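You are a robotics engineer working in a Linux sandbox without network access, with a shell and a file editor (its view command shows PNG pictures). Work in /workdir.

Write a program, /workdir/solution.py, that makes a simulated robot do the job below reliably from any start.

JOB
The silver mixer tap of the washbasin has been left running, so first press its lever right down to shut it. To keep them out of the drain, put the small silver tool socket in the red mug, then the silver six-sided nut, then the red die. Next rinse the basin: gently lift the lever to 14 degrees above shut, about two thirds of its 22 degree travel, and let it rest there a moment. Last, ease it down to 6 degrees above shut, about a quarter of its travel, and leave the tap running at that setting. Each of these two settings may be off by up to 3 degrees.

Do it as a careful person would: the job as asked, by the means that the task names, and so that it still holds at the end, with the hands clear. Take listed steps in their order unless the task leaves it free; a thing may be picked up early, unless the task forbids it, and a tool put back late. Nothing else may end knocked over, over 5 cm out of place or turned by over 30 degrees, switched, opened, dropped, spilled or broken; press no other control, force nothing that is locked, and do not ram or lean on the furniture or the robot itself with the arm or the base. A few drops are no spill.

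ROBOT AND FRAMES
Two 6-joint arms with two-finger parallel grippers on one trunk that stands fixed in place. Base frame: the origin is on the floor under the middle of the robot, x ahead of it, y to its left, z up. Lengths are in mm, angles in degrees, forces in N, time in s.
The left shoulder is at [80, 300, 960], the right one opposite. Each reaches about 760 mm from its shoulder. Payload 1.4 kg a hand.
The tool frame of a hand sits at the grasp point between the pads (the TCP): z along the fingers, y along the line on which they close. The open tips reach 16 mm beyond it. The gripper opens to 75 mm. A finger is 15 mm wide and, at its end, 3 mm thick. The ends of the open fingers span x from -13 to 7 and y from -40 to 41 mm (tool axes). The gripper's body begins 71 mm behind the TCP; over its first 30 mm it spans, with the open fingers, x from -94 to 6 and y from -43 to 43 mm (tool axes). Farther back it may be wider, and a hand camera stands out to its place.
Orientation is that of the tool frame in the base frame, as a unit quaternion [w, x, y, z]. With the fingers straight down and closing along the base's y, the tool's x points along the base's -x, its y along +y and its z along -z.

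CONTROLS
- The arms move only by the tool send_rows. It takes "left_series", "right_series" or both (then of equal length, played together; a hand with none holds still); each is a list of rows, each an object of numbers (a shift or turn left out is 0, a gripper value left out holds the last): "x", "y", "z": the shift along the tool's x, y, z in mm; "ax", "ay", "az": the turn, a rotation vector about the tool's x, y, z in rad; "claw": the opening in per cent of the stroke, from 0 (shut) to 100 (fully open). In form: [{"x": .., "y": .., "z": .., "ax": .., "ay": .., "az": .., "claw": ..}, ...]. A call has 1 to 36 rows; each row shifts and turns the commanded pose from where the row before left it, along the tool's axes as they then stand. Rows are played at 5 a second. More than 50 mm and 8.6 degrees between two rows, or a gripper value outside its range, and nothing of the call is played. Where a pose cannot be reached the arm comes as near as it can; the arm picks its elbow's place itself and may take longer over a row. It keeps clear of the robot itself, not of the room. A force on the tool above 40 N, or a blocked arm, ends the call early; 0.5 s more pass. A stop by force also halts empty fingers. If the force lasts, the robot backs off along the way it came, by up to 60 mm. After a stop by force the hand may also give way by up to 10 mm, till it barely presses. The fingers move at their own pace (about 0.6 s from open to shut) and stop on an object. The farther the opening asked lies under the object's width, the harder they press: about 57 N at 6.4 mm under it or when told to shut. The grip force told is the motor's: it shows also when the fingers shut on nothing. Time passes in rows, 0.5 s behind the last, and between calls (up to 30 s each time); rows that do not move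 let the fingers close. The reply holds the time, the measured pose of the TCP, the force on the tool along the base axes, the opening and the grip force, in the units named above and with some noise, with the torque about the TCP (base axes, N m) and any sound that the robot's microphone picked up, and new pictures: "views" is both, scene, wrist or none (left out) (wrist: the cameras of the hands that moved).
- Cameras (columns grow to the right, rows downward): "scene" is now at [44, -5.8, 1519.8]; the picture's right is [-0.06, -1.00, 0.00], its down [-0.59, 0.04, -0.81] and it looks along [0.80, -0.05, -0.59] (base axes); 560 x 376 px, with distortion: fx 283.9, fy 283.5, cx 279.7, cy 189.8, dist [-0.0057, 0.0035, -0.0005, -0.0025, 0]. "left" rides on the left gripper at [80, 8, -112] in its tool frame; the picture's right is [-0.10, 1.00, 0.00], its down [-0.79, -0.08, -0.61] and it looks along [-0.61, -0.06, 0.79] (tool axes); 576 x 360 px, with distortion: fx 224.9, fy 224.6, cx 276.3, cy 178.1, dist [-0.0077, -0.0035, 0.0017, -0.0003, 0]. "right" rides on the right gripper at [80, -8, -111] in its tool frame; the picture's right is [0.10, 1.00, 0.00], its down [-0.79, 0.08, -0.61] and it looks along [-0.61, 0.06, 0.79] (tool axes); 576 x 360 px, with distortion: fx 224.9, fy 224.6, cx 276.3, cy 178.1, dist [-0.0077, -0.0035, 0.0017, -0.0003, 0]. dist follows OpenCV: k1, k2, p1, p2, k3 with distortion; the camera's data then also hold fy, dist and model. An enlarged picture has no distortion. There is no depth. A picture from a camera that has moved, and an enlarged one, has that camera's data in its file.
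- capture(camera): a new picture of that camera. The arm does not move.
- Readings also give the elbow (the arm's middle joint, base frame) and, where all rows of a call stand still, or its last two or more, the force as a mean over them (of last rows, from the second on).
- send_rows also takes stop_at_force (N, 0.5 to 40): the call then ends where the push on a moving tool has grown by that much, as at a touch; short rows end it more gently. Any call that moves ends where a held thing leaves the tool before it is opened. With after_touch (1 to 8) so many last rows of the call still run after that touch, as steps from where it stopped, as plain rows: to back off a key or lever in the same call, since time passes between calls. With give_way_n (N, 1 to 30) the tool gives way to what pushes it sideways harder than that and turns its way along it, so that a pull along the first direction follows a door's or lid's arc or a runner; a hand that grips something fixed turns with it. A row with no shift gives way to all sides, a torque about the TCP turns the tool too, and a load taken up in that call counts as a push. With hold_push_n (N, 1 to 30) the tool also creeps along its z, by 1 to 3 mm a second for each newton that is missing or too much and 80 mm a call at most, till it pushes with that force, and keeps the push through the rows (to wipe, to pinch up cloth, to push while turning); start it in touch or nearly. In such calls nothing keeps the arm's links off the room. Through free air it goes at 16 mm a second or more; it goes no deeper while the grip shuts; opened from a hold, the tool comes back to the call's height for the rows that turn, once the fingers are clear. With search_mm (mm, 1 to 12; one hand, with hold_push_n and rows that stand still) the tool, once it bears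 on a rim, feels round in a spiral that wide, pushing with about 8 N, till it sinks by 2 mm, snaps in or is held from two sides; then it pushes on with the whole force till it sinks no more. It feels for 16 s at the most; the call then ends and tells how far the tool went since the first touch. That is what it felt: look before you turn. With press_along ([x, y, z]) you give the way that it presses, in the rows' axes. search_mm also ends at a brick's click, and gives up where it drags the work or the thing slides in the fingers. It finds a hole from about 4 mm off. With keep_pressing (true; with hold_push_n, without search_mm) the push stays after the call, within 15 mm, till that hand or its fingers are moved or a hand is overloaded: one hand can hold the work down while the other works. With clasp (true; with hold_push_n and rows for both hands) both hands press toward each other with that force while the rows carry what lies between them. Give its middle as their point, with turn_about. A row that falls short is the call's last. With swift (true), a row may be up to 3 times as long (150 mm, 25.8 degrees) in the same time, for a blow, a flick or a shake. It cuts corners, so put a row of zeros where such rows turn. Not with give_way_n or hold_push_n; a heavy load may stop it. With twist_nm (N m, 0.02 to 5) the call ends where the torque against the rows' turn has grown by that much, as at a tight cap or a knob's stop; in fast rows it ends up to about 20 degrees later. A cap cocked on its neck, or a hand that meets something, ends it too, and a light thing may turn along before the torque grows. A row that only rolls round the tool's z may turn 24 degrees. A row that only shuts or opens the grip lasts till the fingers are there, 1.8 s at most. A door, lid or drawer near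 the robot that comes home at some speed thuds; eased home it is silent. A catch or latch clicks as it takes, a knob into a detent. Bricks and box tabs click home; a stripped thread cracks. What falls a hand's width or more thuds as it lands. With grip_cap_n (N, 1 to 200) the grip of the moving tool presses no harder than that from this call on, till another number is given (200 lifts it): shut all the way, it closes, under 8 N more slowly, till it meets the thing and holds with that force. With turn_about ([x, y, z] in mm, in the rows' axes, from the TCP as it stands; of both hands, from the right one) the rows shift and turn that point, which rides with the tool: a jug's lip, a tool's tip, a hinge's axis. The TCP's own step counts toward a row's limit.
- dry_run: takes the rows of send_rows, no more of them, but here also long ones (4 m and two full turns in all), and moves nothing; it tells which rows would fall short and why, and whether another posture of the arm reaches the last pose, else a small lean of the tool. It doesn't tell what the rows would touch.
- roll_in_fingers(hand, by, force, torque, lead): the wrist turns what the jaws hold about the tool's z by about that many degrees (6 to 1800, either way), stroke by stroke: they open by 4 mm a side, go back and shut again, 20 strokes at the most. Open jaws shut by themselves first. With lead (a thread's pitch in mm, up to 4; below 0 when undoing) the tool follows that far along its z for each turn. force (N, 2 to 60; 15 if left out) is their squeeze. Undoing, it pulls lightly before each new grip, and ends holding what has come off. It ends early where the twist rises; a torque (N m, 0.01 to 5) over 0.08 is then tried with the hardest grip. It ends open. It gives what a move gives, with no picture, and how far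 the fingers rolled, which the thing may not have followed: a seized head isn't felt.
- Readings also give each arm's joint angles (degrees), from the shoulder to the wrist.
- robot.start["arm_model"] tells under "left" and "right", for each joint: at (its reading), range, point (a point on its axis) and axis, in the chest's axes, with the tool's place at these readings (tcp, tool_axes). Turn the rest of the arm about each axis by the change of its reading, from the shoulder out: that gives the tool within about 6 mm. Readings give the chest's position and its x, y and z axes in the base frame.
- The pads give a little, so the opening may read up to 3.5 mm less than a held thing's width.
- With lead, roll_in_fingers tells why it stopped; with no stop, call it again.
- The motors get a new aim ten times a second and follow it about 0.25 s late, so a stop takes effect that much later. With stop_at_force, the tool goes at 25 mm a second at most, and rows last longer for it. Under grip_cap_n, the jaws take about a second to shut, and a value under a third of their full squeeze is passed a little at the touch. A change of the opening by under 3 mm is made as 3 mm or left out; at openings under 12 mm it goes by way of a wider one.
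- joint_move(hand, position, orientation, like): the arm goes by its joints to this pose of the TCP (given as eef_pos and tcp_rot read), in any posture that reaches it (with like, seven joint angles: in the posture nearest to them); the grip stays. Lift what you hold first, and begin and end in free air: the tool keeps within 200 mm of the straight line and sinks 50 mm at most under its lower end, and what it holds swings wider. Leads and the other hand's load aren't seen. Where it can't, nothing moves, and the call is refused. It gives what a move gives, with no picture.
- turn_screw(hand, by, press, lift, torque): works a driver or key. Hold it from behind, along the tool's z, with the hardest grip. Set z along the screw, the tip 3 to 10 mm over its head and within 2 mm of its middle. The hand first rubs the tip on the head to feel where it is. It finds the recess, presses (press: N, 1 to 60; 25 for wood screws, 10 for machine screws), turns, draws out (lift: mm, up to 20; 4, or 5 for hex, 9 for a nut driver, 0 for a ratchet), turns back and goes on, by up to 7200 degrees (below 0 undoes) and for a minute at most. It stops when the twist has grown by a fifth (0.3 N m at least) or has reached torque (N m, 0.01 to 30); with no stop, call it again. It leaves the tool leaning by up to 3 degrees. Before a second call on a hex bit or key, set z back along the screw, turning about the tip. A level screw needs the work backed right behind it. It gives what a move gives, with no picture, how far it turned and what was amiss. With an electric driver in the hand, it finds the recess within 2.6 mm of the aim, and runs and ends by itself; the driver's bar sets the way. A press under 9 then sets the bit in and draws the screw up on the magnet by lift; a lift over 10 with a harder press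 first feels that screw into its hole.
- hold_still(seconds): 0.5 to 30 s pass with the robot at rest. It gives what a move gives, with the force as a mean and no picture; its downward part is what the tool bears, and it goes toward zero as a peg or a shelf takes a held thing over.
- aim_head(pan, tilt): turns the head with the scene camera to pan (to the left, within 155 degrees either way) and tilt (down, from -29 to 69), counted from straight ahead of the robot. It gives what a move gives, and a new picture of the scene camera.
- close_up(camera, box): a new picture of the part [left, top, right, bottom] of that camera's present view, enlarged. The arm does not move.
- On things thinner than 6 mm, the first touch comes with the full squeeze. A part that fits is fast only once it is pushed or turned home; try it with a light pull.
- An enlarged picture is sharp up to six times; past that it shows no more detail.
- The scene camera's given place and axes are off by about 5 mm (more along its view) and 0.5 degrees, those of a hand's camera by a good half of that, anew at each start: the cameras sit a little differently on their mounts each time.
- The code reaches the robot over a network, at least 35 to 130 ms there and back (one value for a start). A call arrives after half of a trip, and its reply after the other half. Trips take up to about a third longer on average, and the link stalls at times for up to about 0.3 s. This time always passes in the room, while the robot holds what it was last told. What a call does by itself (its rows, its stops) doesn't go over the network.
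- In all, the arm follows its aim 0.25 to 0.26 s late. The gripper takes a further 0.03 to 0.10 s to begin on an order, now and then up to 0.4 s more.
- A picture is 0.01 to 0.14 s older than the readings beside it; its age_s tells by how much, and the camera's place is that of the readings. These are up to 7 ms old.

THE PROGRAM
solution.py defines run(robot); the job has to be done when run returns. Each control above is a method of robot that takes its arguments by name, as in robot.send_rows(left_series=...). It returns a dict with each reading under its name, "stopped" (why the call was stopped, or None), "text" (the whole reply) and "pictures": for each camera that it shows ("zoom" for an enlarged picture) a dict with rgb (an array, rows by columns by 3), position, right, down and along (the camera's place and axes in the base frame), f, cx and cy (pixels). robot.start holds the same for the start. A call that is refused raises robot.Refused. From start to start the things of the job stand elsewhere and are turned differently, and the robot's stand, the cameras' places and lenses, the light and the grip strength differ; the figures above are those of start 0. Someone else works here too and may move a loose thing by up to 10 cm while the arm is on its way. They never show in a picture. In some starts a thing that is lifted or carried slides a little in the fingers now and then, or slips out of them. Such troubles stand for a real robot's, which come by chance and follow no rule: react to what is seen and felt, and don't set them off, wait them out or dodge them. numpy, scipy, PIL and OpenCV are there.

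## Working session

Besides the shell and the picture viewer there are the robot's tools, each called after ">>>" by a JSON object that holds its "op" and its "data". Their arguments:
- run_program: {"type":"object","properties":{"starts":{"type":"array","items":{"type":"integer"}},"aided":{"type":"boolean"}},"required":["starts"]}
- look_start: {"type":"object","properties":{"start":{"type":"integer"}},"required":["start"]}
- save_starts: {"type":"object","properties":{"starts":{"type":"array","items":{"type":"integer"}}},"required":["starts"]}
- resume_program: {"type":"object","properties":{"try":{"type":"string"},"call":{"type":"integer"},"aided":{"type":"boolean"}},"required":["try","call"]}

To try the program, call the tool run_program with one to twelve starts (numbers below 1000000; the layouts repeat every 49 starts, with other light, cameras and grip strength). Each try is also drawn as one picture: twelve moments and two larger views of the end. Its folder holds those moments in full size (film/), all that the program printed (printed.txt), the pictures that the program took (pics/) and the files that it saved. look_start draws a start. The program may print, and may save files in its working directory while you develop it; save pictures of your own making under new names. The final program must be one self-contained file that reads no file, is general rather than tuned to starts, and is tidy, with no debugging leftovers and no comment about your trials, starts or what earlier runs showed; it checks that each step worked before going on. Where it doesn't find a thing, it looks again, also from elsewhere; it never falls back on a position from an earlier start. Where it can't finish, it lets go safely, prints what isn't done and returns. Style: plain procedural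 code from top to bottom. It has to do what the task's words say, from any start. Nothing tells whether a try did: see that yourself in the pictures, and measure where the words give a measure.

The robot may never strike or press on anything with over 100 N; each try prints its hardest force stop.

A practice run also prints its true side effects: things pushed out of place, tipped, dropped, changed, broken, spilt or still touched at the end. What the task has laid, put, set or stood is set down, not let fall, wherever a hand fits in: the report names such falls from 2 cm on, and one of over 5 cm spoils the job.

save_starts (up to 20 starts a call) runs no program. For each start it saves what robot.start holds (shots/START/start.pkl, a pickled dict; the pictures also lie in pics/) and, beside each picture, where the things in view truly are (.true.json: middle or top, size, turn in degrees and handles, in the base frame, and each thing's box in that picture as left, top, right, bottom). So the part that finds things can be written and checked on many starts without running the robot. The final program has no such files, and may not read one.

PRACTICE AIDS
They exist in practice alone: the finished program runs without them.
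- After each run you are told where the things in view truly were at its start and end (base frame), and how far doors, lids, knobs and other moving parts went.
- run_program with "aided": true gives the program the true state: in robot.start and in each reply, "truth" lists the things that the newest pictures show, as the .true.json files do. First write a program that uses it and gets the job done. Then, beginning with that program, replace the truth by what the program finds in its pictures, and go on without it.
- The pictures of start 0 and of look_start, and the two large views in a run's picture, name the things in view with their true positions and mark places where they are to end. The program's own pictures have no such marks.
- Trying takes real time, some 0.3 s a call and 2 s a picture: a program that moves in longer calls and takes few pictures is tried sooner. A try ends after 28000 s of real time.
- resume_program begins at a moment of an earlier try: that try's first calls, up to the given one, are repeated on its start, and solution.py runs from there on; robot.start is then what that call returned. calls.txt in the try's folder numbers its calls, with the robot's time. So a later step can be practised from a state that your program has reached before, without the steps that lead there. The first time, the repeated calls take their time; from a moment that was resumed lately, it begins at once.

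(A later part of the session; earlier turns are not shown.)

```bash
cd /workdir && cat src/c_fit.py src/d_arm.py
```

```text
# ---------------------------------------------------------------- fitting outlines to pictures

def edge_field(pic, red):
    """Edge strength (0 to 1) and doubled edge direction at each pixel, as two channels."""
    if ("edges", red) not in pic:
        image = cv2.GaussianBlur(np.log(pic["rgb"].astype(np.float32) + 25), (0, 0), 1.0)
        grey = image.mean(2)
        layers = [grey * 0.3, image[..., 0] - image[..., 1]] if red else [grey]
        gx = np.array([cv2.Sobel(a, cv2.CV_32F, 1, 0) for a in layers]) / 8
        gy = np.array([cv2.Sobel(a, cv2.CV_32F, 0, 1) for a in layers]) / 8
        xx, yy, xy = (gx * gx).sum(0), (gy * gy).sum(0), (gx * gy).sum(0)
        floor = 12 * np.median(xx + yy) + (4e-4 if red else 3e-5)
        scale = cv2.dilate(xx + yy, np.ones((3, 3), np.uint8)) + np.float32(floor)
        field = np.dstack([(xx - yy) / scale, 2 * xy / scale])
        if "hidden" in pic:
            field[pic["hidden"]] = 0
        pic["edges", red] = field
        pic["coarse edges", red] = cv2.GaussianBlur(field, (0, 0), 1.4)[::2, ::2].copy()
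    return pic["edges", red]


def outline_in(pic, shape, pose):
    R = frame(pose)
    return shape((pic["position"] - pose[:3]) @ R, pose[6]) @ R.T + pose[:3]


def drawn(pic, outline):
    """Middles, normals and weights of an outline's strokes in a picture."""
    ends = project(pic, outline)
    middle, along = ends.mean(1), ends[:, 1] - ends[:, 0]
    length = np.linalg.norm(along, axis=1)
    normal = np.c_[along[:, 1], -along[:, 0]] / np.maximum(length, 1e-9)[:, None]
    ahead = ((outline - pic["position"]) @ pic["along"]).min(1) > 20
    return middle, normal, np.minimum(length, 20) * ahead


def doubled(normal):
    return np.c_[normal[:, 0] ** 2 - normal[:, 1] ** 2, 2 * normal[:, 0] * normal[:, 1]]


def edge_profiles(pic, red, middle, normal, offsets):
    """How well an edge runs along each stroke, at offsets across it."""
    at = (middle[:, None] + normal[:, None] * offsets[:, None]).astype(np.float32)
    values = cv2.remap(edge_field(pic, red), at[..., 0], at[..., 1], cv2.INTER_LINEAR)
    return np.einsum("sok,sk->so", values, doubled(normal))


def uncovered(pic, pixels):
    seen = in_view(pic, pixels, 1)
    if "hidden" in pic:
        u, v = np.round(pixels[seen]).astype(int).T
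        seen[seen] = ~pic["hidden"][v, u]
    return seen


def agreement(pic, shape, pose, red=False):
    """Share of an outline that lies on edges; one that is mostly out of sight counts for less."""
    middle, normal, weight = drawn(pic, outline_in(pic, shape, pose))
    seen = weight * uncovered(pic, middle)
    on_edge = edge_profiles(pic, red, middle, normal, np.array([-0.7, 0.0, 0.7])).max(1)
    return float(seen @ on_edge / max(seen.sum(), 0.6 * weight.sum(), 1e-9))


def fit(pic, shape, pose, expected, doubt, red=False, spreads=(3, 2, 2, 1.5, 1.5, 1, 1, 1)):
    """Pull a pose onto the edges within about spreads pixels, held to the expected one by doubt."""
    pose, stiffness = np.array(pose, float), np.diag(1 / np.square(doubt))
    for spread in spreads:
        R = frame(pose)
        eye = (pic["position"] - pose[:3]) @ R
        local, reset = shape(eye, pose[6]), shape(eye, pose[6] + 0.02)
        middle, normal, weight = drawn(pic, local @ R.T + pose[:3])
        offsets = np.linspace(-3 * spread, 3 * spread, 19)
        near = np.maximum(edge_profiles(pic, red, middle, normal, offsets), 0) ** 2
        near *= np.exp(-0.5 * (offsets / spread) ** 2) * spread / 3
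        total = near.sum(1)
        offset = near @ offsets / np.maximum(total, 1e-9)
        weight *= uncovered(pic, middle) * total / (total + 0.3) / (20 * (spread ** 2 + offset ** 2))
        nudged = [local @ frame(other).T + other[:3] for other in pose + 0.02 * np.eye(7)[:6]] + [reset @ R.T + pose[:3]]
        J = ((project(pic, nudged).mean(2) - middle) * normal).sum(2).T / 0.02
        pose += np.linalg.solve(stiffness + J.T @ (J * weight[:, None]),
                                stiffness @ (expected - pose) + 1.3 * J.T @ (offset * weight))
    return pose


def matches(pic, shape, guess, within, red=False, count=1):
    """The best (score, pose) pairs found by sliding a guess across the view by up to within mm."""
    edge_field(pic, red)
    middle, normal, weight = drawn(pic, outline_in(pic, shape, guess))
    anchor, depth = project(pic, guess[:3]), (guess[:3] - pic["position"]) @ pic["along"]
    cells = np.round((middle - anchor) / 2).astype(int)
    keep = (weight > 0) & (np.abs(cells).max(1) < 300)
    if not keep.any() or depth < 30:
        return []
    low, high = np.minimum(cells[keep].min(0), 0), np.maximum(cells[keep].max(0), 0)
    template = np.zeros((high[1] - low[1] + 1, high[0] - low[0] + 1, 2), np.float32)
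    np.add.at(template, tuple((cells[keep] - low).T[::-1]), (doubled(normal) * weight[:, None])[keep])
    padded = cv2.copyMakeBorder(pic["coarse edges", red], -low[1], high[1], -low[0], high[0], cv2.BORDER_CONSTANT)
    scores = cv2.matchTemplate(padded, template, cv2.TM_CCORR) / weight[keep].sum()
    v, u = 2 * np.indices(scores.shape)
    scores[np.hypot(u - anchor[0], v - anchor[1]) > within * pic["f"] / depth] = 0
    found = []
    for _ in range(count):
        best = np.unravel_index(scores.argmax(), scores.shape)
        if scores[best] > 0:
            found.append((scores[best], np.r_[pic["position"] + depth * ray(pic, u[best], v[best]), guess[3:]]))
        scores[np.hypot(u - u[best], v - v[best]) < 12 * pic["f"] / depth] = 0
    return found


def locate(pic, shape, guesses, within, expected, doubt, red=False, keep=4):
    """The best fitting (pose, agreement) that the guesses lead to."""
    found = sorted((m for guess in guesses for m in matches(pic, shape, guess, within, red)), key=lambda m: -m[0])
    poses = [fit(pic, shape, pose, np.r_[expected[:5], pose[5:]], doubt, red) for _, pose in found[:keep]]
    return max(((pose, agreement(pic, shape, pose, red)) for pose in poses), key=lambda r: r[1], default=(expected, 0.0))


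def scattered(pose, doubt, count):
    """Guesses spread about a pose."""
    return [pose] + list(pose + np.random.default_rng(0).normal(size=(count, 7)) * doubt)


# ---------------------------------------------------------------- moving the arms

def tool_axes(direction, tilt, roll=0.0):
    """Fingers swung from straight down by tilt, toward the heading direction."""
    return turn([0, 0, direction]) @ turn([0, -tilt, 0]) @ np.diag([-1.0, 1.0, -1.0]) @ turn([0, 0, roll])


def tool_pose(hand):
    return np.array(now[hand + "_eef_pos"]), Rotation.from_quat(np.roll(now[hand + "_tcp_rot"], -1)).as_matrix()


def from_shoulder(hand, point):
    return point[:3] - np.add(now["arm_model"][hand]["point"][0], now["chest position"])


def chain(hand, joints):
    """The tool's position and axes at these joint angles, and its motion per degree of each."""
    model = now["arm_model"][hand]
    R, shift, axes, points = np.eye(3), np.zeros(3), [], []
    for axis, point, change in zip(np.array(model["axis"]), np.array(model["point"]), joints - model["at"]):
        axes.append(R @ axis)
        points.append(R @ point + shift)
        R = R @ turn(axis * change)
        shift = points[-1] - R @ point
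    p = R @ model["tcp"] + shift
    motion = np.vstack([np.radians(np.cross(axes, p - points).T), np.transpose(axes)])
    return p + np.round(now["chest position"]), R @ np.transpose(model["tool_axes"]), motion


def solve_arm(hand, p, R, least_bend=28.0):
    """Joint angles for a pose and by how much they miss it; short of reach the tool leans."""
    low, high = np.transpose(now["arm_model"][hand]["range"]) * 1.0
    low, high = np.minimum(low + 3, (low + high) / 2), np.maximum(high - 3, (low + high) / 2)
    low[3] = least_bend
    joints, weights = np.clip(aim[hand], low, high), np.array([1, 1, 1, 0.7, 0.7, 0.7])
    for _ in range(60):
        at, axes, motion = chain(hand, joints)
        miss, J = np.r_[p - at, turn_of(R @ axes.T)] * weights, motion * weights[:, None]
        for _ in range(2):
            step = np.linalg.solve(J.T @ J + 0.01 * np.eye(7), J.T @ miss)
            J = J * ~((joints <= low) & (step < 0) | (joints >= high) & (step > 0))
        joints = np.clip(joints + step / max(1.0, np.abs(step).max() / 12), low, high)
        if np.abs(step).max() < 0.02:
            break
    return joints, np.linalg.norm(miss)


def drive(robot, hand, joints, pace, opening=None, **options):
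    """Move by the joints at pace mm a row; tells whether the whole move was played."""
    start = aim[hand]

    def poses(n):
        return [chain(hand, start + (joints - start) * i / n)[:2] for i in range(n + 1)]

    def steps(path):
        return [np.r_[(p1 - p0) @ R0, np.radians(turn_of(R0.T @ R1))] for (p0, R0), (p1, R1) in zip(path, path[1:])]

    longest = max(max(np.linalg.norm(s[:3]) / pace, np.linalg.norm(s[3:]) / 0.12) for s in steps(poses(10)))
    rows = [dict(zip(("x", "y", "z", "ax", "ay", "az"), s.tolist())) for s in steps(poses(int(10 * longest) + 1))]
    if opening is not None:
        rows[0]["claw"] = min(100.0, opening / 0.75)
    rows.append({})
    for first in range(0, len(rows), 36):
        now.update(robot.send_rows(**{hand + "_series": rows[first:first + 36]}, **options))
        if now["stopped"]:
            aim[hand] = np.array(now[hand + "_joint angles"])
            return False
    aim[hand] = joints
    return True


def go(robot, hand, p, R, pace=40.0, opening=None):
    """Move the tool to a pose, leading each joint by as much as its friction holds it back."""
    joints = solve_arm(hand, p, R)[0]
    lead = JOINT_LAG * np.clip((joints - now[hand + "_joint angles"]) / 0.4, -1, 1)
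    return drive(robot, hand, joints + lead, pace, opening)


def rise(robot, hand, height, pace=25.0):
    """Go straight up to a height, keeping the tool's axes as far as the reach allows."""
    p, R = tool_pose(hand)
    while p[2] < height:
        p[2] = min(height, p[2] + 80)
        if not go(robot, hand, p, R, pace):
            return False
    return True


def grip(robot, hand, opening):
    rows = [{"claw": min(100.0, opening / 0.75)}] + [{}] * (5 if opening == 0 else 2)
    now.update(robot.send_rows(**{hand + "_series": rows}))


def park(robot, hand):
    """Fold the arm, with the hand high and out of the head's view of the basin."""
    facing = wrap(room["tap"][5] - 180) if "tap" in room else 0.0
    direction = min(facing - 12, 0.0) if hand == "right" else max(facing + 12, 0.0)
    place = turn([0, 0, direction]) @ [290, 0, 0] - from_shoulder(hand, np.zeros(3))
    return go(robot, hand, np.r_[place[:2], RIM + 160], tool_axes(direction, 60))


def finger_corners(opening, side, z):
    """Corners of a finger's cross-sections at the heights z, in the tool frame."""
    back, thick = (np.interp(-z, -FINGER[:, 0], FINGER[:, k]) for k in (1, 2))
    return np.concatenate([np.c_[x + 0 * z, side * (opening / 2 + y) + 0 * z, z]
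                           for x in (back, back / 2, 6.5) for y in (0, thick)])


def hand_points(opening):
    """Points on the fingers, the gripper, the wrist and the camera, in the tool frame."""
    def block(xs, ys, zs):
        return np.stack(np.meshgrid(xs, ys, zs), -1).reshape(-1, 3)

    return np.concatenate([finger_corners(opening, side, np.linspace(16, -60, 20)) for side in (-1, 1)]
                          + [block(np.linspace(-96, 7, 6), np.linspace(-48, 48, 7), [-60, -80, -100]),
                             block([-80, -44, -8], [-36, 0, 36], [-130, -160, -200, -240]),
                             block([20, 45], [-12, 12], [-120, -160]),
                             block([65, 105], [-26, 0, 26], [-100, -145])])
```

```bash
cd /workdir && cat src/e_look.py src/f_lever.py
```

```text
# ---------------------------------------------------------------- looking

def in_tool_frame(pic, hand):
    p, R = tool_pose(hand)
    return {**pic, "position": (pic["position"] - p) @ R, **{k: pic[k] @ R for k in ("right", "down", "along")}}


def turn_head(robot, pan, tilt):
    now.update(robot.aim_head(pan=float(pan), tilt=float(tilt)))
    lens["scene"] = now["pictures"]["scene"]


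def enlarged(robot, camera, point, zoom):
    """An enlarged picture about a point, given in the frame of lens[camera]."""
    size = np.array(lens[camera]["rgb"].shape[1::-1])
    box = np.ceil(size / zoom)
    corner = np.clip(np.round(project(lens[camera], point) - box / 2), 0, size - box)
    return dict(robot.close_up(camera=camera, box=[int(v) for v in (*corner, *(corner + box))])["pictures"]["zoom"])


def hand_view(robot, hand, point, zoom):
    """The hand's picture about a base-frame point, with the fingers marked as hiding it."""
    p, R = tool_pose(hand)
    pic = enlarged(robot, hand, (point - p) @ R + mount[hand], zoom)
    pic["position"] = pic["position"] - R @ mount[hand]
    hidden = np.zeros(pic["rgb"].shape[:2], np.uint8)
    for side in (-1, 1):
        for z in zip(FINGER[:, 0], FINGER[1:, 0]):
            corners = p + finger_corners(now[hand + "_gripper_width"], side, np.array(z)) @ R.T
            cv2.fillConvexPoly(hidden, cv2.convexHull(project(pic, corners).astype(np.int32)), 1)
    margin = 2 * int(pic["f"] * 0.012) + 5
    pic["hidden"] = cv2.dilate(hidden, cv2.getStructuringElement(cv2.MORPH_ELLIPSE, (margin, margin))) > 0
    return pic


def check_mount(robot, hand):
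    """See from the open fingertips how far the hand's camera sits from its stated place."""
    pic = in_tool_frame(enlarged(robot, hand, np.array([0.0, 0.0, 8.0]), 2.8), hand)
    expected = np.r_[np.zeros(6), now[hand + "_gripper_width"]]
    guesses = [expected + np.r_[pic["along"] * depth, np.zeros(4)] for depth in (-4, 0, 4)]
    pose, score = locate(pic, fingertips_shape, guesses, 10, expected, [2, 2, 2, 0.01, 0.01, 0.01, 0.2])
    mount[hand] = pose[:3] if score > 0.45 else np.zeros(3)


def top_view(pic):
    """The picture redrawn as if the plane of the rim were seen from far above."""
    far, scale, size = 1e5, 4.0, 400
    middle = pic["position"] + 600 * unit(pic["along"] * [1, 1, 0])
    view = {"position": np.r_[middle[:2], RIM + far], "right": np.array([0.0, -1.0, 0.0]),
            "down": np.array([-1.0, 0.0, 0.0]), "along": -UP, "f": far / scale, "cx": size / 2, "cy": size / 2}
    v, u = np.indices((size, size))
    at = project(pic, view["position"] + far * ray(view, u[..., None], v[..., None])).astype(np.float32)
    view["rgb"] = cv2.remap(pic["rgb"], at[..., 0], at[..., 1], cv2.INTER_CUBIC, borderMode=cv2.BORDER_REPLICATE)
    view["hidden"] = ~in_view(pic, at, 1)
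    return view


def likely_taps(pic):
    """Where a tap may stand, by the outlines of basin and tap in a wide picture; best first."""
    view, ranked = top_view(pic), []
    guesses = [np.r_[view["position"][:2], RIM, 0, 0, heading(-pic["along"]) + a, 0] for a in range(-60, 61, 2)]
    basins = sorted((m for guess in guesses for m in matches(view, basin_shape, guess, 800)), key=lambda m: -m[0])
    for _, basin in basins[:16]:
        basin = fit(view, basin_shape, basin, basin, [999, 999, 1, 0.01, 0.01, 5, 1], spreads=(2, 1.5, 1))
        guess = basin + [0, 0, TAP_HEIGHT, 0, 0, 0, 15]
        score = locate(pic, tap_shape, [guess], 50, guess, [20, 20, 3, 0.1, 0.1, 1, 5])[1]
        ranked.append((score + agreement(view, basin_shape, basin), guess))
    taps = []
    for _, guess in sorted(ranked, key=lambda r: -r[0]):
        if all(np.linalg.norm(guess[:2] - other[:2]) > 60 for other in taps):
            taps.append(guess)
    return taps[:3]


def tap_from_head(robot, expected):
    """The tap's pose and lever angle in a close-up from the head, or None."""
    pic = enlarged(robot, "scene", expected[:3] + frame(expected) @ [30, 0, -45], 5)
    guesses = [np.r_[expected[:6], angle] for angle in range(0, 23, 3)]
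    pose, score = locate(pic, tap_shape, guesses, 70, expected, [40, 40, 3, 0.3, 0.3, 1.5, 8])
    return pose if score > 0.3 else None


def find_tap(robot):
    """Find the basin by its tap and turn the head to it."""
    for pan in (-15, -50, 20, -85, 55):
        turn_head(robot, pan, 43)
        for guess in likely_taps(lens["scene"]):
            room["tap"] = guess
            turn_head(robot, heading(guess[:3] + frame(guess) @ [220, -100, 0]), 43)
            park(robot, "right")
            park(robot, "left")
            pose = tap_from_head(robot, guess)
            if pose is not None:
                room["tap"] = pose
                return True
    return False


def on_basin(point):
    """A base-frame point's place from the foot of the tap: forward, to the right, up."""
    return (point - room["tap"][:3]) @ turn([0, 0, room["tap"][5]]) + TAP_HEIGHT * UP


def basin_point(forward, right, up=0.0):
    return room["tap"][:3] + turn([0, 0, room["tap"][5]]) @ [forward, right, up - TAP_HEIGHT]


def surface(points, margin=0.0):
    """The height of the basin under points, its walls moved out by margin; 0 beside it."""
    forward, right, _ = on_basin(points).T
    outward = (np.abs(np.stack([forward - BOWL_MIDDLE, right], -1) / (BOWL_HALF - margin)) ** 5.5).sum(-1)
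    height = RIM - BOWL_DEPTH * np.maximum(1 - outward ** (4 / 5.5), 0) ** 0.25
    return np.where((forward < BASIN_FRONT + margin) & (np.abs(right) < BASIN_SIDE + margin), height, 0.0)


def resting_places(pic, point, height):
    """Where on the line of sight through point a thing may rest: on the rim, or in the bowl."""
    sight = point - pic["position"]
    levels = RIM + height - np.arange(0, BOWL_DEPTH + 2)
    along = pic["position"] + np.outer((levels - pic["position"][2]) / sight[2], sight)
    places = [along[0]] if surface(along[0], 15) == RIM else []
    landed = (surface(along) + height >= levels) & (levels < RIM + height - 0.7 * BOWL_DEPTH)
    if height < 30 and 0 < surface(along[0], -12) < RIM and landed.any():
        places.append(along[landed.argmax()])
    return places


def shape_of(name):
    return {"socket": socket_shape, "nut": nut_shape, "die": die_shape, "mug": mug_shape}[name]


def rest_of(name, pose):
    return min(RESTS[name], key=lambda rest: abs(rest[1] - pose[6]))


def colour_fits(pic, name, pose):
    """Whether the picture is red there for a red thing, and not red for a silver one."""
    wall = 39 * unit((pic["position"] - pose[:3]) * [1, 1, 0]) - 25 * UP if name == "mug" else 0
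    u, v = project(pic, pose[:3] + wall)
    size = int(8 * pic["f"] / np.linalg.norm(pose[:3] - pic["position"])) + 1
    patch = cv2.getRectSubPix(pic["rgb"], (size, size), (float(u), float(v))).astype(float)
    return (np.median((patch[..., 0] - patch[..., 1]) / (patch[..., 0] + patch[..., 1] + 10)) > 0.22) == (name in RED)


def sightings(pic, name, spot):
    """(agreement, name, pose) for what looks like this thing in a picture of a spot."""
    shape, red, found = shape_of(name), name in RED, []
    for height, tipped, period, _ in RESTS[name]:
        guesses = [np.r_[spot + height * UP, 0, 0, yaw, tipped] for yaw in range(0, max(period, 1), 15)]
        likely = sorted((m for guess in guesses for m in matches(pic, shape, guess, 400, red, 6)), key=lambda m: -m[0])
        tried = []
        for _, pose in likely:
            if len(tried) == 5 or any(np.linalg.norm(pose[:3] - other) < 8 for other in tried):
                continue
            places = resting_places(pic, pose[:3], height)
            if places and colour_fits(pic, name, pose) and not (name != "mug" and behind_mug(pic, places[0])):
                tried.append(pose[:3])
                for place in places:
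                    guess = np.r_[place, pose[3:]]
                    fitted = fit(pic, shape, guess, guess, [30, 30, 1, 0.2, 0.2, 20, 0.01], red)
                    found.append((agreement(pic, shape, fitted, red) - 0.05 * (place[2] < RIM), name, fitted))
    return found


def behind_mug(pic, point):
    """Whether the line of sight to a point passes through the mug."""
    if "mug" not in room:
        return False
    along = pic["position"] + np.outer(np.linspace(0.5, 1, 100), point - pic["position"]) - room["mug"][:3]
    return bool(np.any((np.hypot(along[:, 0], along[:, 1]) < 42) & (along[:, 2] < 3)))


def survey(robot, names):
    """Look over the basin, front rim first, until these things are clearly seen; note them in room."""
    spots = [(340, -290, 0), (350, -70, 0), (350, 170, 0), (200, -330, 0)]
    spots += [(190, right, -BOWL_DEPTH) for right in (0, -220, 220)]
    spots += [(20, -220, 0), (20, 220, 0), (220, 330, 0)]
    for name in RESTS:
        room.pop(name, None)
    seen = []
    for spot in spots:
        spot = basin_point(*spot)
        pic = enlarged(robot, "scene", spot, 4.5)
        for name in names:
            seen += sightings(pic, name, spot)
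            best = {}
            for score, other, pose in sorted(seen, key=lambda s: -s[0]):
                apart = all(np.linalg.norm(pose[:3] - room[taken][:3]) > 14 for taken in best)
                if score > 0.42 and other not in best and apart:
                    best[other], room[other] = score, pose
        if len(best) == len(names) and min(best.values()) > 0.5:
            break
    for name in set(names) - set(best):
        room.pop(name, None)


def thing_from_hand(robot, hand, name, expected, within):
    """A thing's pose as the hand's camera has it, near the expected one, or None."""
    pic = hand_view(robot, hand, expected[:3] - (25 * UP if name == "mug" else 0), 1.6 if name == "mug" else 3)
    sight, period = unit(expected[:3] - pic["position"]), rest_of(name, expected)[2]
    guesses = [expected + np.r_[sight * depth * within, 0, 0, yaw, 0]
               for depth in (-0.6, -0.3, 0, 0.3, 0.6) for yaw in ((0, -12, 12) if period else (0,))]
    doubt = [within / 2] * 3 + [2.5, 2.5, 10, 0.01]
    pose, score = locate(pic, shape_of(name), guesses, within, expected * [1, 1, 1, 0, 0, 1, 1], doubt, name in RED)
    return pose if score > 0.38 and colour_fits(pic, name, pose) else None


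def angle_by_gap(pic, tap):
    """The lever's angle from the width of the black gap under its cap, if that shows clearly."""
    R = frame(tap)
    around = np.radians(heading((pic["position"] - tap[:3]) @ R) + np.arange(-45, 46, 3))
    ring = np.c_[np.cos(around), np.sin(around), 0 * around]
    grey = cv2.GaussianBlur(np.log(pic["rgb"].mean(2).astype(np.float32) + 25), (0, 0), 0.7)

    def brightening(edge):
        at = project(pic, (edge[:, None] + np.arange(-1.5, 1.55, 0.1)[:, None] * UP) @ R.T + tap[:3])
        values = cv2.remap(grey, at.astype(np.float32), None, cv2.INTER_CUBIC)
        return (values[:, 4:] - values[:, :-4]) * uncovered(pic, at[:, 15])[:, None]

    below = np.maximum(-brightening(20.5 * ring - 7.4 * UP + TAP_AXIS), 0)
    angles = tap[6] + np.arange(-3, 3.05, 0.1)
    above = [np.maximum(brightening((22 * ring - 7 * UP + TAP_AXIS) @ turn([0, angle, 0])), 0) for angle in angles]
    contrast = np.sqrt(below * above).mean(1).max(1)
    return angles[contrast.argmax()] if tap[6] > 3 and contrast.max() > 0.25 else tap[6]


def tap_from_hand(robot, hand, expected, doubt, count):
    """The tap's pose and lever angle as the hand's camera has them, or None."""
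    pic = hand_view(robot, hand, expected[:3] + frame(expected) @ [45, 0, -35], 1.8)
    loose = 1.5 * np.array(doubt)
    pose, score = locate(pic, tap_shape, scattered(expected, doubt, count), 3 * doubt[0] + 4, expected, loose, keep=6)
    angles = [np.r_[pose[:6], angle] for angle in np.arange(-1, 23, 0.5)]
    other = fit(pic, tap_shape, max(angles, key=lambda a: agreement(pic, tap_shape, a)), pose, loose)
    score, pose = max((score, pose), (agreement(pic, tap_shape, other), other), key=lambda r: r[0])
    pose[6] = (pose[6] + 2 * angle_by_gap(pic, pose)) / 3
    return pose if score > 0.3 else None


# ---------------------------------------------------------------- the lever
# The open fingers form a fork round the lever's end, one above it and one below. The wrist
# alone then nods the fork up or down, since it moves more finely than the larger joints.

def fork_pose(hand, tap, back):
    """The tool's pose with the lever's end between the fingers, or back mm short of that."""
    skew = wrap(heading(from_shoulder(hand, tap)) - tap[5] - 180) * 0.6
    R = frame(tap) @ tool_axes(180 + skew, 85, 90)
    return tap[:3] + frame(tap) @ [74, 0, 28.5 + 1.3 * tap[6]] - R @ [-2, 0, 3 + back], R


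def off_fork(hand, tap, back=0.0):
    """The way, in tool axes, that the tool still has to go to the fork pose."""
    p, R = tool_pose(hand)
    return (fork_pose(hand, tap, back)[0] - p) @ R


def reach_lever(robot, hand):
    """Bring the fork round the lever by sight; gives the tap as the hand sees it, or None."""
    tap = room["tap"]
    for back in (130, 170, 100):
        go(robot, hand, *fork_pose(hand, tap, back), opening=FORK_OPENING)
        seen = tap_from_hand(robot, hand, tap, [12, 12, 12, 2.5, 2.5, 2.5, 1], 60)
        if seen is not None:
            break
    for back, tries in ((65, 1), (32, 3), (0, 2)):
        for _ in range(tries):
            if seen is None or not go(robot, hand, *fork_pose(hand, seen, back), pace=15 if back else 8):
                return None
            seen = tap_from_hand(robot, hand, seen, [4, 4, 4, 1.2, 1.2, 1.2, 1], 25)
            if seen is not None and np.all(np.abs(off_fork(hand, seen, back)) < [4, 9, 5]):
                break
    return seen if seen is not None and np.all(np.abs(off_fork(hand, seen)) < [8, 16, 9]) else None


def nod(robot, hand, rise_mm):
    joints = aim[hand].copy()
    joints[4] += rise_mm / chain(hand, joints)[2][2, 4]
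    return drive(robot, hand, joints, 6.0)


def watch_lever(robot, hand, tap):
    for _ in range(2):
        seen = tap_from_hand(robot, hand, tap, [2, 2, 2, 0.6, 0.6, 0.6, 4], 12)
        if seen is not None:
            return seen
    return None


def free_lever(robot, hand, tap):
    """Nod the fork back until the lever lies midway between the fingers."""
    for _ in range(5):
        gap = fork_pose(hand, tap, 0)[0][2] - tool_pose(hand)[0][2]
        if abs(gap) < 5:
            break
        nod(robot, hand, np.clip(gap, -20, 20))


def press_lever_shut(robot, hand, tap):
    """Press until the lever is down and goes no farther; gives the tap as seen then, or None."""
    idle = 0
    for _ in range(12):
        before = tap[6]
        nod(robot, hand, -14 if before > 4 else -9)
        tap = watch_lever(robot, hand, tap)
        if tap is None:
            return None
        idle = idle + 1 if tap[6] < 2.5 and before - tap[6] < 0.6 else 0
        if idle == 2:
            free_lever(robot, hand, tap)
            return watch_lever(robot, hand, tap)
    return None


def set_lever(robot, hand, tap, goal):
    """Ease the lever to an angle and let go of it; gives the tap as seen then, or None."""
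    for _ in range(4):
        way, travel = np.sign(goal - tap[6]), 0.0
        while (goal - tap[6]) * way > 1.0 and travel < 130:
            step = np.clip(1.2 * (abs(goal - tap[6]) - 2.4), 2, 12)
            nod(robot, hand, way * step)
            travel += step
            tap = watch_lever(robot, hand, tap)
            if tap is None:
                return None
        free_lever(robot, hand, tap)
        tap = watch_lever(robot, hand, tap)
        if tap is None or abs(tap[6] - goal) < 1.7:
            return tap
    return None


def leave_lever(robot, hand, tap):
    """Draw the open hand back and park it; gives the angle at which the lever is left, or None."""
    grip(robot, hand, 75)
    p, R = tool_pose(hand)
    go(robot, hand, p - 50 * unit(R[:, 2] * [1, 1, 0]), R, 20)
    if tap is not None:
        tap = tap_from_hand(robot, hand, tap, [4, 4, 4, 1.2, 1.2, 1.2, 2], 25)
    go(robot, hand, p - 130 * unit(R[:, 2] * [1, 1, 0]), R, 20)
    park(robot, hand)
    from_head = tap_from_head(robot, room["tap"])
    if from_head is not None:
        room["tap"] = from_head
    return next((pose[6] for pose in (tap, from_head) if pose is not None), None)


def shut_tap(robot, hand):
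    """Press the lever right down; tells whether the head then sees it shut."""
    for _ in range(3):
        tap = reach_lever(robot, hand)
        if tap is not None:
            tap = press_lever_shut(robot, hand, tap)
        angle = leave_lever(robot, hand, tap)
        if tap is not None and angle is not None and angle < 2.0:
            return True
    return False


def rinse(robot, hand):
    """Lift the lever, let it rest, ease it down; gives the steps that are left undone."""
    undone = ["rinse the basin", "leave the tap running low"]
    for _ in range(4):
        tap = reach_lever(robot, hand)
        if tap is not None and len(undone) == 2:
            tap = set_lever(robot, hand, tap, LEVER_HIGH)
            if tap is not None:
                now.update(robot.hold_still(seconds=3))
                undone.pop(0)
        if tap is not None:
            tap = set_lever(robot, hand, tap, LEVER_LOW)
        angle = leave_lever(robot, hand, tap)
        if len(undone) == 1 and angle is not None and abs(angle - LEVER_LOW) < 2.0:
            return []
    return undone
```

```bash
cd /workdir && cat src/g_things.py src/h_run.py dev/wrap.py dev/build.sh dev/sum.py dev/vl.py
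```

```text
# ---------------------------------------------------------------- the small things and the mug

def clearance(points, without):
    """How far points stay from the tap, the things not named in without, and the mug's wall."""
    posts = [(*basin_point(forward, 0)[:2], 30, top) for forward, top in ((0, 1020), (50, 1055), (100, 950))]
    posts += [(*room[name][:2], 11, room[name][2] + rest_of(name, room[name])[0])
              for name in ("socket", "nut", "die") if name in room and name not in without]
    posts.append((*room["mug"][:2], 39, room["mug"][2]))
    gaps = []
    for x, y, radius, top in posts:
        out = np.hypot(points[:, 0] - x, points[:, 1] - y) - radius
        if radius == 39 and "mug" in without:
            out = np.abs(out + 1.5) - 1.5
        gaps.append(np.maximum(out, points[:, 2] - top).min())
    return min(gaps)


def grasp_point(name, pose, R):
    """Where the tool stands with its tips on the surface and the thing between the pads."""
    under = pose[:3] - rest_of(name, pose)[0] * UP
    ahead, lean = unit(np.cross(R[:, 1], UP)), np.arccos(-R[2, 2])
    return under + ahead * (4 * lean - 3) - R @ [5.5, 0, 16]


def plan_grasp(name):
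    """The hand and the tool's axes that take the thing squarely and with most room, or None."""
    pose, points, plans = room[name], hand_points(GRASP_OPENING), []
    _, _, period, across = rest_of(name, pose)
    for hand in aim:
        for swing in range(-70, 71, 7):
            direction = heading(from_shoulder(hand, pose)) + swing
            askew = abs(wrap(direction + 90 - pose[5] - across, period)) if period else 0.0
            for tilt in range(15, 61, 5):
                R = tool_axes(direction, tilt)
                p = grasp_point(name, pose, R)
                placed = p + points @ R.T
                gap = min(clearance(placed, [name]), (placed[:, 2] - surface(placed))[points[:, 2] < -40].min() - 8)
                cost = (max(14 - gap, 0) ** 2 / 8 + (askew / 9) ** 2 + (swing / 30) ** 2 + ((tilt - 25) / 14) ** 2
                        + max(np.linalg.norm(from_shoulder(hand, room["mug"])[:2]) - 560, 0) / 25)
                if gap > 0 and askew < 32:
                    plans.append((cost, hand, p, R))
    for _, hand, p, R in sorted(plans, key=lambda plan: plan[0]):
        wrist = np.linalg.norm(from_shoulder(hand, p - 200 * R[:, 2]))
        if wrist < 620 and solve_arm(hand, p + 25 * UP, R, 42)[1] < 0.5 and plan_release(hand, 25) is not None:
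            return hand, R
    return None


def plan_release(hand, opening):
    """The tool's place from the middle of the mug's mouth, and its axes, to get deepest in."""
    mouth, points = room["mug"][:3], hand_points(opening)
    direction = heading(from_shoulder(hand, mouth))
    for tilt in range(20, 81, 5):
        R = tool_axes(direction, tilt)
        if solve_arm(hand, mouth + 10 * UP, R, 36)[1] < 0.5:
            for depth in range(36, -20, -2):
                offsets = [turn([0, 0, direction]) @ [ahead, 0, -depth] - R @ [0, 0, 16] for ahead in range(-6, 19, 3)]
                gaps = [clearance(mouth + offset + points @ R.T, ["mug"]) for offset in offsets]
                if max(gaps) > 8:
                    return offsets[np.argmax(gaps)], R
    return None


def holding(hand):
    return 5 < now[hand + "_gripper_width"] < 29


def pick_up(robot, hand, name, R):
    """Come down on the thing by sight and close the fingers; tells whether they hold it."""
    seen = room[name]
    go(robot, hand, np.r_[grasp_point(name, seen, R)[:2], CARRY_HEIGHT], R, opening=GRASP_OPENING)
    for height, within, tries in ((65, 35, 1), (32, 14, 3)):
        for _ in range(tries):
            go(robot, hand, grasp_point(name, seen, R) + height * UP, R, 20)
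            seen = thing_from_hand(robot, hand, name, seen, within)
            if seen is None:
                return False
            if np.linalg.norm((grasp_point(name, seen, R) - tool_pose(hand)[0])[:2]) < 5:
                break
    nudge = np.zeros(3)
    for _ in range(3):
        if not go(robot, hand, grasp_point(name, seen, R) + nudge - 3 * UP, R, 8):
            return False
        seen = thing_from_hand(robot, hand, name, seen, 10)
        if seen is None:
            return False
        off = grasp_point(name, seen, R) - tool_pose(hand)[0]
        if np.linalg.norm(off[:2]) < 3.5 and off[2] > -3:
            break
        nudge += off * [0.5, 0.5, off[2] < 0]
        go(robot, hand, tool_pose(hand)[0] + 18 * UP, R, 10)
    else:
        return False
    grip(robot, hand, 0)
    return holding(hand)


def put_in_mug(robot, hand):
    """Carry the held thing to the mug and let it go inside; tells whether that was done."""
    if not (rise(robot, hand, CARRY_HEIGHT, 15) and holding(hand)):
        return False
    opening = now[hand + "_gripper_width"] + 9
    offset, R = plan_release(hand, opening)
    seen = room["mug"]
    for above, within in ((CARRY_HEIGHT - RIM - 95, 40), (30, 14)):
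        if not (go(robot, hand, seen[:3] + np.r_[offset[:2], above], R, 20) and holding(hand)):
            return False
        seen = thing_from_hand(robot, hand, "mug", seen, within)
        if seen is None:
            return False
    if not (go(robot, hand, seen[:3] + offset, R, 10) and holding(hand)):
        return False
    thing_from_hand(robot, hand, "mug", seen, 10)
    grip(robot, hand, opening)
    return True


def stow(robot, name, others):
    """Get one thing into the mug; others are those that still lie about."""
    for _ in range(5):
        survey(robot, ["mug", name] + others)
        plan = plan_grasp(name) if name in room and "mug" in room else None
        if plan is None:
            return False
        hand, R = plan
        done = pick_up(robot, hand, name, R) and put_in_mug(robot, hand)
        if not done:
            grip(robot, hand, GRASP_OPENING)
        rise(robot, hand, CARRY_HEIGHT)
        park(robot, hand)
        if done:
            return True
    return False


# ---------------------------------------------------------------- the job

def do_job(robot):
    """Works through the steps in order and gives those that are left undone."""
    things = ["socket", "nut", "die"]
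    undone = ["shut the tap"] + [f"put the {name} in the mug" for name in things]
    last_steps = ["rinse the basin", "leave the tap running low"]
    for hand in aim:
        rise(robot, hand, RIM + 160)
        park(robot, hand)
    if not find_tap(robot):
        return undone + last_steps
    for hand in aim:
        check_mount(robot, hand)

    tap_hand = min(aim, key=lambda hand: np.linalg.norm(from_shoulder(hand, room["tap"])))
    if not shut_tap(robot, tap_hand):
        return undone + last_steps
    for i, name in enumerate(things):
        if not stow(robot, name, things[i + 1:]):
            return undone[i + 1:] + last_steps
    return rinse(robot, tap_hand)


def run(robot):
    room.clear()
    now.update(robot.start)
    for hand in ("left", "right"):
        aim[hand] = np.array(now[hand + "_joint angles"])
        lens[hand] = in_tool_frame(now["pictures"][hand], hand)
    undone = do_job(robot)
    print("Not done: " + "; ".join(undone) if undone else "The job is done.")


# ======================= development wrapper (not part of the final program)
import pickle, time as _time, traceback
_real_run = run
import builtins
_OUT = []
def print(*a):
    _OUT.append(' '.join(map(str, a)))
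_T = {}
_LOG = []
_IMS = []
np.set_printoptions(precision=1, suppress=True, linewidth=200)
class _Rec:
    def __init__(s, robot):
        s.r = robot; s.start = robot.start; s.Refused = robot.Refused; s.n = 0
        _LOG.append(('start', {}, robot.start)); _T.update({t['name']: t for t in robot.start.get('truth', [])})
    def __getattr__(s, n):
        def f(**k):
            o = getattr(s.r, n)(**k); _LOG.append((n, k, o)); _T.update({t['name']: t for t in o.get('truth', [])})
            if o.get('stopped') or 'reach' in o['text'] or 'heard' in o['text']:
                print(f'#{len(_LOG)-1} !!', o.get('stopped'), [l for l in o['text'].split('\n') if 'reach' in l or 'heard' in l])
            return o
        return f
def _traced(name, show):
    real = globals()[name]
    def f(*a, **k):
        t = _time.process_time(); out = real(*a, **k)
        try: msg = show(out, *a, **k)
        except Exception as e: msg = 'trace error ' + repr(e)
        if msg is not None: print(f'#{len(_LOG)-1} t{now.get("time_s",0):.0f} {name} {msg} [{_time.process_time()-t:.1f}s]')
        return out
    globals()[name] = f
_last = {}
_locate = locate
def locate(pic, shape, *a, **k):
    out = _locate(pic, shape, *a, **k); _last.update(pic=pic, shape=shape, pose=out[0], score=out[1]); return out
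def _snap(pose=None, label=''):
    pic, shape = _last['pic'], _last['shape']; pose = _last['pose'] if pose is None else pose
    im = pic['rgb'].copy(); o = outline_in(pic, shape, pose)
    for (a, b), w in zip(project(pic, o), drawn(pic, o)[2]):
        if w > 1e-6 and np.abs(a).max() < 3000: cv2.line(im, tuple(np.int32(a * 16)), tuple(np.int32(b * 16)), (0, 255, 0), 1, cv2.LINE_AA, 4)
    cv2.putText(im, f'#{len(_LOG)-1} {label} {_last["score"]:.2f}', (4, 20), 0, .7, (0, 80, 255), 2)
    cv2.imwrite(f'dbg_{len(_LOG)-1:03d}.jpg', im[..., ::-1])
    return 's%.2f' % _last['score']
def _lever(): return _T.get('tap lever', {}).get('now')
def _true(name):
    t = _T.get({'die': 'dice'}.get(name, name)); return np.array(t['centre']) if t else np.full(3, np.nan)
_traced('check_mount', lambda o, r, h: f'{h} {mount[h]} {_snap()}')
_traced('tap_from_head', lambda o, r, e: f'{o} true {_T.get("tap lever",{}).get("pivot")} {_lever()} {_snap(o)}')
_traced('tap_from_hand', lambda o, r, h, e, *a: f'{None if o is None else np.r_[o[:6]-room["tap"][:6],o[6]]} true {_lever()} off {None if o is None else off_fork(h,o)} F {now[h+"_ft_force"]} {_snap(o)}')
_traced('thing_from_hand', lambda o, r, h, n, e, w: f'{n} {None if o is None else np.r_[o[:3]-room[n][:3],o[3:]]} in tool {None if o is None else (o[:3]-tool_pose(h)[0])@tool_pose(h)[1]} w {now[h+"_gripper_width"]} {_snap(o, n)}')
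_traced('survey', lambda o, r, names, *a: ' | '.join(f'{n} {room[n][[0,1,2,5,6]]} err {room[n][:3]-_true(n)} at {on_basin(room[n][:3])[:2]}' if n in room else f'{n} MISSING' for n in names))
_traced('sightings', lambda o, pic, n, spot: None if not o else f'{n} ' + ' '.join(f'{s:.2f}@{on_basin(p[:3]).round()}/{p[6]:.0f}' for s, _, p in sorted(o, key=lambda s: -s[0])[:3] if s > 0.3) if max(s[0] for s in o) > 0.3 else None)
_traced('angle_by_gap', lambda o, pic, tap: f'fit {tap[6]:.1f} gap {o:.1f} true {_lever()}')
_traced('go', lambda o, r, h, p, R, *a, **k: f'{h} {p} err {tool_pose(h)[0]-p} lean {np.linalg.norm(turn_of(tool_pose(h)[1]@R.T)):.0f} q4 {aim[h][3]:.0f} F {now[h+"_ft_force"]}')
_traced('nod', lambda o, r, h, d: f'{d:.1f} z {tool_pose(h)[0][2]:.1f}')
_traced('grip', lambda o, r, h, w: f'{h} {w:.0f} -> {now[h+"_gripper_width"]} {now[h+"_grasp_force"]} N at {tool_pose(h)[0]}')
_traced('plan_grasp', lambda o, n, *a: None if o is None else f'{n} {o[0]} dir {heading(o[1][:,2]):.0f} swing {heading(o[1][:,2])-heading(from_shoulder(o[0],room[n])):.0f} tilt {np.degrees(np.arccos(-o[1][2,2])):.0f} gap {clearance(grasp_point(n,room[n],o[1])+hand_points(GRASP_OPENING)@o[1].T,[n]):.0f}')
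for _n in ('pick_up', 'put_in_mug', 'stow', 'shut_tap', 'rinse'): _traced(_n, lambda o, *a, **k: f'==> {o}')
def run(robot):
    try: _real_run(_Rec(robot))
    except Exception: traceback.print_exc(); print(traceback.format_exc())
    finally:
        open('trace.txt', 'w').write('\n'.join(_OUT) + '\n'); builtins.print('\n'.join(l[:150] for l in _OUT if '!!' in l or '==> False' in l or 'Error' in l or 'done' in l))
        pickle.dump([(n, k, {a: ({c: {x: y for x, y in p.items() if isinstance(x, str)} for c, p in b.items()} if a == 'pictures' else b) for a, b in o.items()}) for n, k, o in _LOG], open('log.pkl', 'wb'))
#!/bin/sh
cd /workdir
if [ "$1" = final ]; then cat src/*.py > solution.py; else cat src/*.py dev/wrap.py $2 > solution.py; fi
python -m py_compile solution.py && wc -l solution.py
import sys,re,glob,pickle,numpy as np
np.set_printoptions(precision=1,suppress=True,linewidth=200)
for r in sorted(glob.glob(f'/workdir/runs/{sys.argv[1]}*'),key=lambda s:(s.split('_')[0],int(s.split('start')[1]))):
    tr=open(r+'/trace.txt').read().split('\n'); L=pickle.load(open(r+'/log.pkl','rb'))
    g=np.array([[float(x) for x in m.groups()] for l in tr for m in [re.search(r'angle_by_gap fit (\S+) gap (\S+) true ([-\d.]+)',l)] if m])
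    msg=r.split('/')[-1]
    if len(g): e=(g[:,0]+2*g[:,1])/3-g[:,2]; msg+=f' angle err [{e.min():.1f},{e.max():.1f}]'
    T={}; lev=[]; moved=[]; hold=[]
    for i,(n,k,o) in enumerate(L):
        for t in o.get('truth',[]):
            if t['name'] in('mug','socket','nut','dice') and t['name'] in T:
                d=np.subtract(t['centre'],T[t['name']]['centre'])
                if t['name']=='mug' and np.abs(d).max()>0 or t['centre'][2]<868 and T[t['name']]['centre'][2]<868 and np.abs(d).max()>3: moved.append(f"#{i} {t['name']} {d}")
            T[t['name']]=t
        if n=='hold_still': hold.append(T.get('tap lever',{}).get('now'))
    s=[float(m[1]) for l in tr if 'tap_from_hand' in l for m in [re.search(r' s(\d\.\d+)',l)] if m]
    rel=[re.search(r'in tool (\[.*?\])',tr[i-1]) for i,l in enumerate(tr) if ' grip ' in l and 'thing_from_hand' in tr[i-1]]
    print(msg,'hold',hold,'end',T.get('tap lever',{}).get('now'),'min tap score',min(s,default=0),'calls',len(L),tr[-2][:60]); print('   G/rel',' '.join(re.sub(r'\s+',' ',m[1]) for m in rel if m)); 
    if moved: print('   moved',moved)
import numpy as np, cv2, pickle, sys, json, glob, time
from scipy.spatial.transform import Rotation
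np.set_printoptions(precision=1,suppress=True,linewidth=200)
for f in sorted(glob.glob('/workdir/src/*.py')): exec(compile(open(f).read(),f,'exec'))
def overlay(pic,outline,col=(0,255,0),im=None,sc=1):
    if im is None: im=cv2.resize(pic['rgb'],None,fx=sc,fy=sc,interpolation=cv2.INTER_CUBIC)
    e=project(pic,outline); w=drawn(pic,outline)[2]
    for (a,b),k in zip(e,w):
        if k>1e-6 and np.abs(a).max()<3000: cv2.line(im,tuple(np.int32(((a+.5)*sc-.5)*16)),tuple(np.int32(((b+.5)*sc-.5)*16)),col,1,cv2.LINE_AA,4)
    return im
def sheet(ims,cols,out='/workdir/dev/t.png',sc=1):
    ims=[cv2.resize(i,None,fx=sc,fy=sc,interpolation=cv2.INTER_AREA) for i in ims]
    H=max(i.shape[0] for i in ims);W=max(i.shape[1] for i in ims)
    m=np.zeros((-(-len(ims)//cols)*H,cols*W,3),np.uint8)
    for k,i in enumerate(ims): m[k//cols*H:k//cols*H+i.shape[0],k%cols*W:k%cols*W+i.shape[1]]=i
    cv2.imwrite(out,m[...,::-1])
def crop(im,c,w,h):
    l=int(np.clip(c[0]-w/2,0,max(0,im.shape[1]-w)));t=int(np.clip(c[1]-h/2,0,max(0,im.shape[0]-h))); return im[t:t+h,l:l+w]
def load(run):
    L=pickle.load(open(f'/workdir/runs/{run}/log.pkl','rb')); st={}; T={}; V=[]
    for i,(n,k,o) in enumerate(L):
        st={**st,**{a:b for a,b in o.items() if a!='pictures'}}
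        T={**T,**{t['name']:t for t in o.get('truth',[])}}
        for c,p in o.get('pictures',{}).items():
            V.append(dict(cam=k['camera'] if c=='zoom' else c,zoom=c=='zoom',pic=p,st=st,T=T,i=i,run=run))
    for v in V: v['T']={**T,**v['T']}
    return V
def truetap(T):
    t=T['tap lever']; F=unit(np.cross(UP,t['axis'])); return np.r_[t['pivot'],0,0,heading(F),t['now']]
def handpose(v):
    q=v['st'][v['cam']+'_tcp_rot']; return np.array(v['st'][v['cam']+'_eef_pos']),Rotation.from_quat(np.roll(q,-1)).as_matrix()
def finger_mask(v):
    p,R=handpose(v); w=v['st'][v['cam']+'_gripper_width']/2; m=np.zeros(v['pic']['rgb'].shape[:2],np.uint8)
    for s in (1,-1):
        for a,b in (((16,-5,0,3),(-14,-35,1,8.5)),((-14,-35,1,8.5),(-60,-96,3,28))):
            P=[(x,s*(w+y),z) for z,x0,y0,y1 in (a,b) for x in (x0,6.5) for y in (y0,y1)]
            cv2.fillConvexPoly(m,cv2.convexHull(np.int32(project(v['pic'],p+np.array(P)@R.T))),1)
    P=[(x,y,z) for x in (-96,6.5) for y in (-47,47) for z in (-60,-100)]
    cv2.fillConvexPoly(m,cv2.convexHull(np.int32(project(v['pic'],p+np.array(P)@R.T))),1)
    r=int(v['pic']['f']*0.03)
    v['pic']['hidden']=cv2.dilate(m,cv2.getStructuringElement(cv2.MORPH_ELLIPSE,(2*r+1,2*r+1)))>0
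def shot(n):
    st=pickle.load(open(f'/workdir/shots/{n}/start.pkl','rb'))
    f=glob.glob(f'/workdir/shots/{n}/pics/*scene*.true.json')+glob.glob(f'/workdir/shots/{n}/*scene*.true.json')
    j=json.load(open(f[0])); j=j if isinstance(j,list) else j.get('things',j)
    return st,{t['name']:t for t in j}
```

```bash
cd /workdir && cat dev/k0.py dev/g2.py; ls runs | tail -20; cat dev/tr.sh
```

```text
# collect tap views with truth -> tapviews.pkl (pic incl. hidden, prior pose, true angle)
from vl import *
import re
out=[]
for r in sys.argv[1:]:
    tr=glob.glob(f'/workdir/runs/{r}/trace.txt') or [f'/workdir/runs/{r}/printed.txt']
    lines=open(tr[0]).read().split('\n'); V={v['i']:v for v in load(r)}
    head=None; mt=np.zeros(3)
    for l in lines:
        m=re.match(r'#(\d+) t\d+ (tap_from_head|tap_from_hand|check_mount right) \[([^\]]*)\]',l)
        if not m: continue
        i=int(m[1]); a=np.array(m[3].split(),float)
        if m[2].startswith('check'): mt=a; continue
        v=V[i]; pic=dict(v['pic'])
        if m[2]=='tap_from_head': head=a; pose=a
        else:
            pose=np.r_[head[:6]+a[:6],a[6]]; now.update(v['st']); mount['right']=mt
            class Rb:
                def close_up(s,**k): return {'pictures':{'zoom':pic}}
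            lens['right']={**pic}; pic=hand_view(Rb(),'right',pose[:3],2)
        out.append(dict(run=r,i=i,cam=v['cam'],pic=pic,pose=pose,true=v['T']['tap lever']['now'],tt=truetap(v['T']),st={k:v['st'][k] for k in ('right_eef_pos','right_tcp_rot','right_gripper_width')}))
pickle.dump(out,open('/workdir/dev/tapviews.pkl','wb')); print(len(out))
from vl import *
D=pickle.load(open('tapviews.pkl','rb'))
ims=[]; big=[]
for r,i in (('016_start3',206),('016_start3',214),('016_start3',224),('016_start7',23),('016_start1',115),('016_start3',17)):
    d=[d for d in D if d['run']==r and d['i']==i][0]
    pic,tap=d['pic'],d['pose']; R=frame(tap); eye=(pic['position']-tap[:3])@R
    az=np.radians(np.arange(-110,90,0.4)); z=np.arange(10,-14,-0.1)
    P=np.stack(np.broadcast_arrays(22*np.cos(az)[None]+7.5,22*np.sin(az)[None],z[:,None]),-1)
    at=project(pic,P@R.T+tap[:3]).astype(np.float32); im=cv2.remap(pic['rgb'],at[...,0],at[...,1],cv2.INTER_CUBIC)
    a=np.radians(d['true'])
    for k in range(0,len(az),10): cv2.circle(im,(k,int((10-((22*np.cos(az[k])+7.5)*np.sin(a)-7*np.cos(a)))*10)),1,(255,0,0),-1); cv2.circle(im,(k,172),1,(0,255,0),-1)
    cv2.putText(im,f"{r} {d['true']} az{heading(eye):.0f} el{np.degrees(np.arcsin(unit(eye)[2])):.0f}",(3,14),0,.5,(255,255,0),1); ims.append(im)
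    if i in (214,115,17): big.append(overlay(pic,outline_in(pic,tap_shape,tap))[40:320,:500])
sheet(ims+big,3)
011_start10
011_start11
011_start12
011_start16
011_start2
011_start3
011_start5
012_start0
013_start10
014_start0
015_start10
015_start16
015_start2
015_start5
016_start1
016_start3
016_start4
016_start6
016_start7
016_start8
#!/bin/sh
# tr.sh run from to
sed -e 's/\[[0-9.]*s\]//' -e 's/  */ /g' /workdir/runs/$1/trace.txt | awk -F'[# ]' -v a=$2 -v b=$3 '$2>=a && $2<=b' | grep -v -E "${4:-sightings}" | cut -c1-${5:-170}
```

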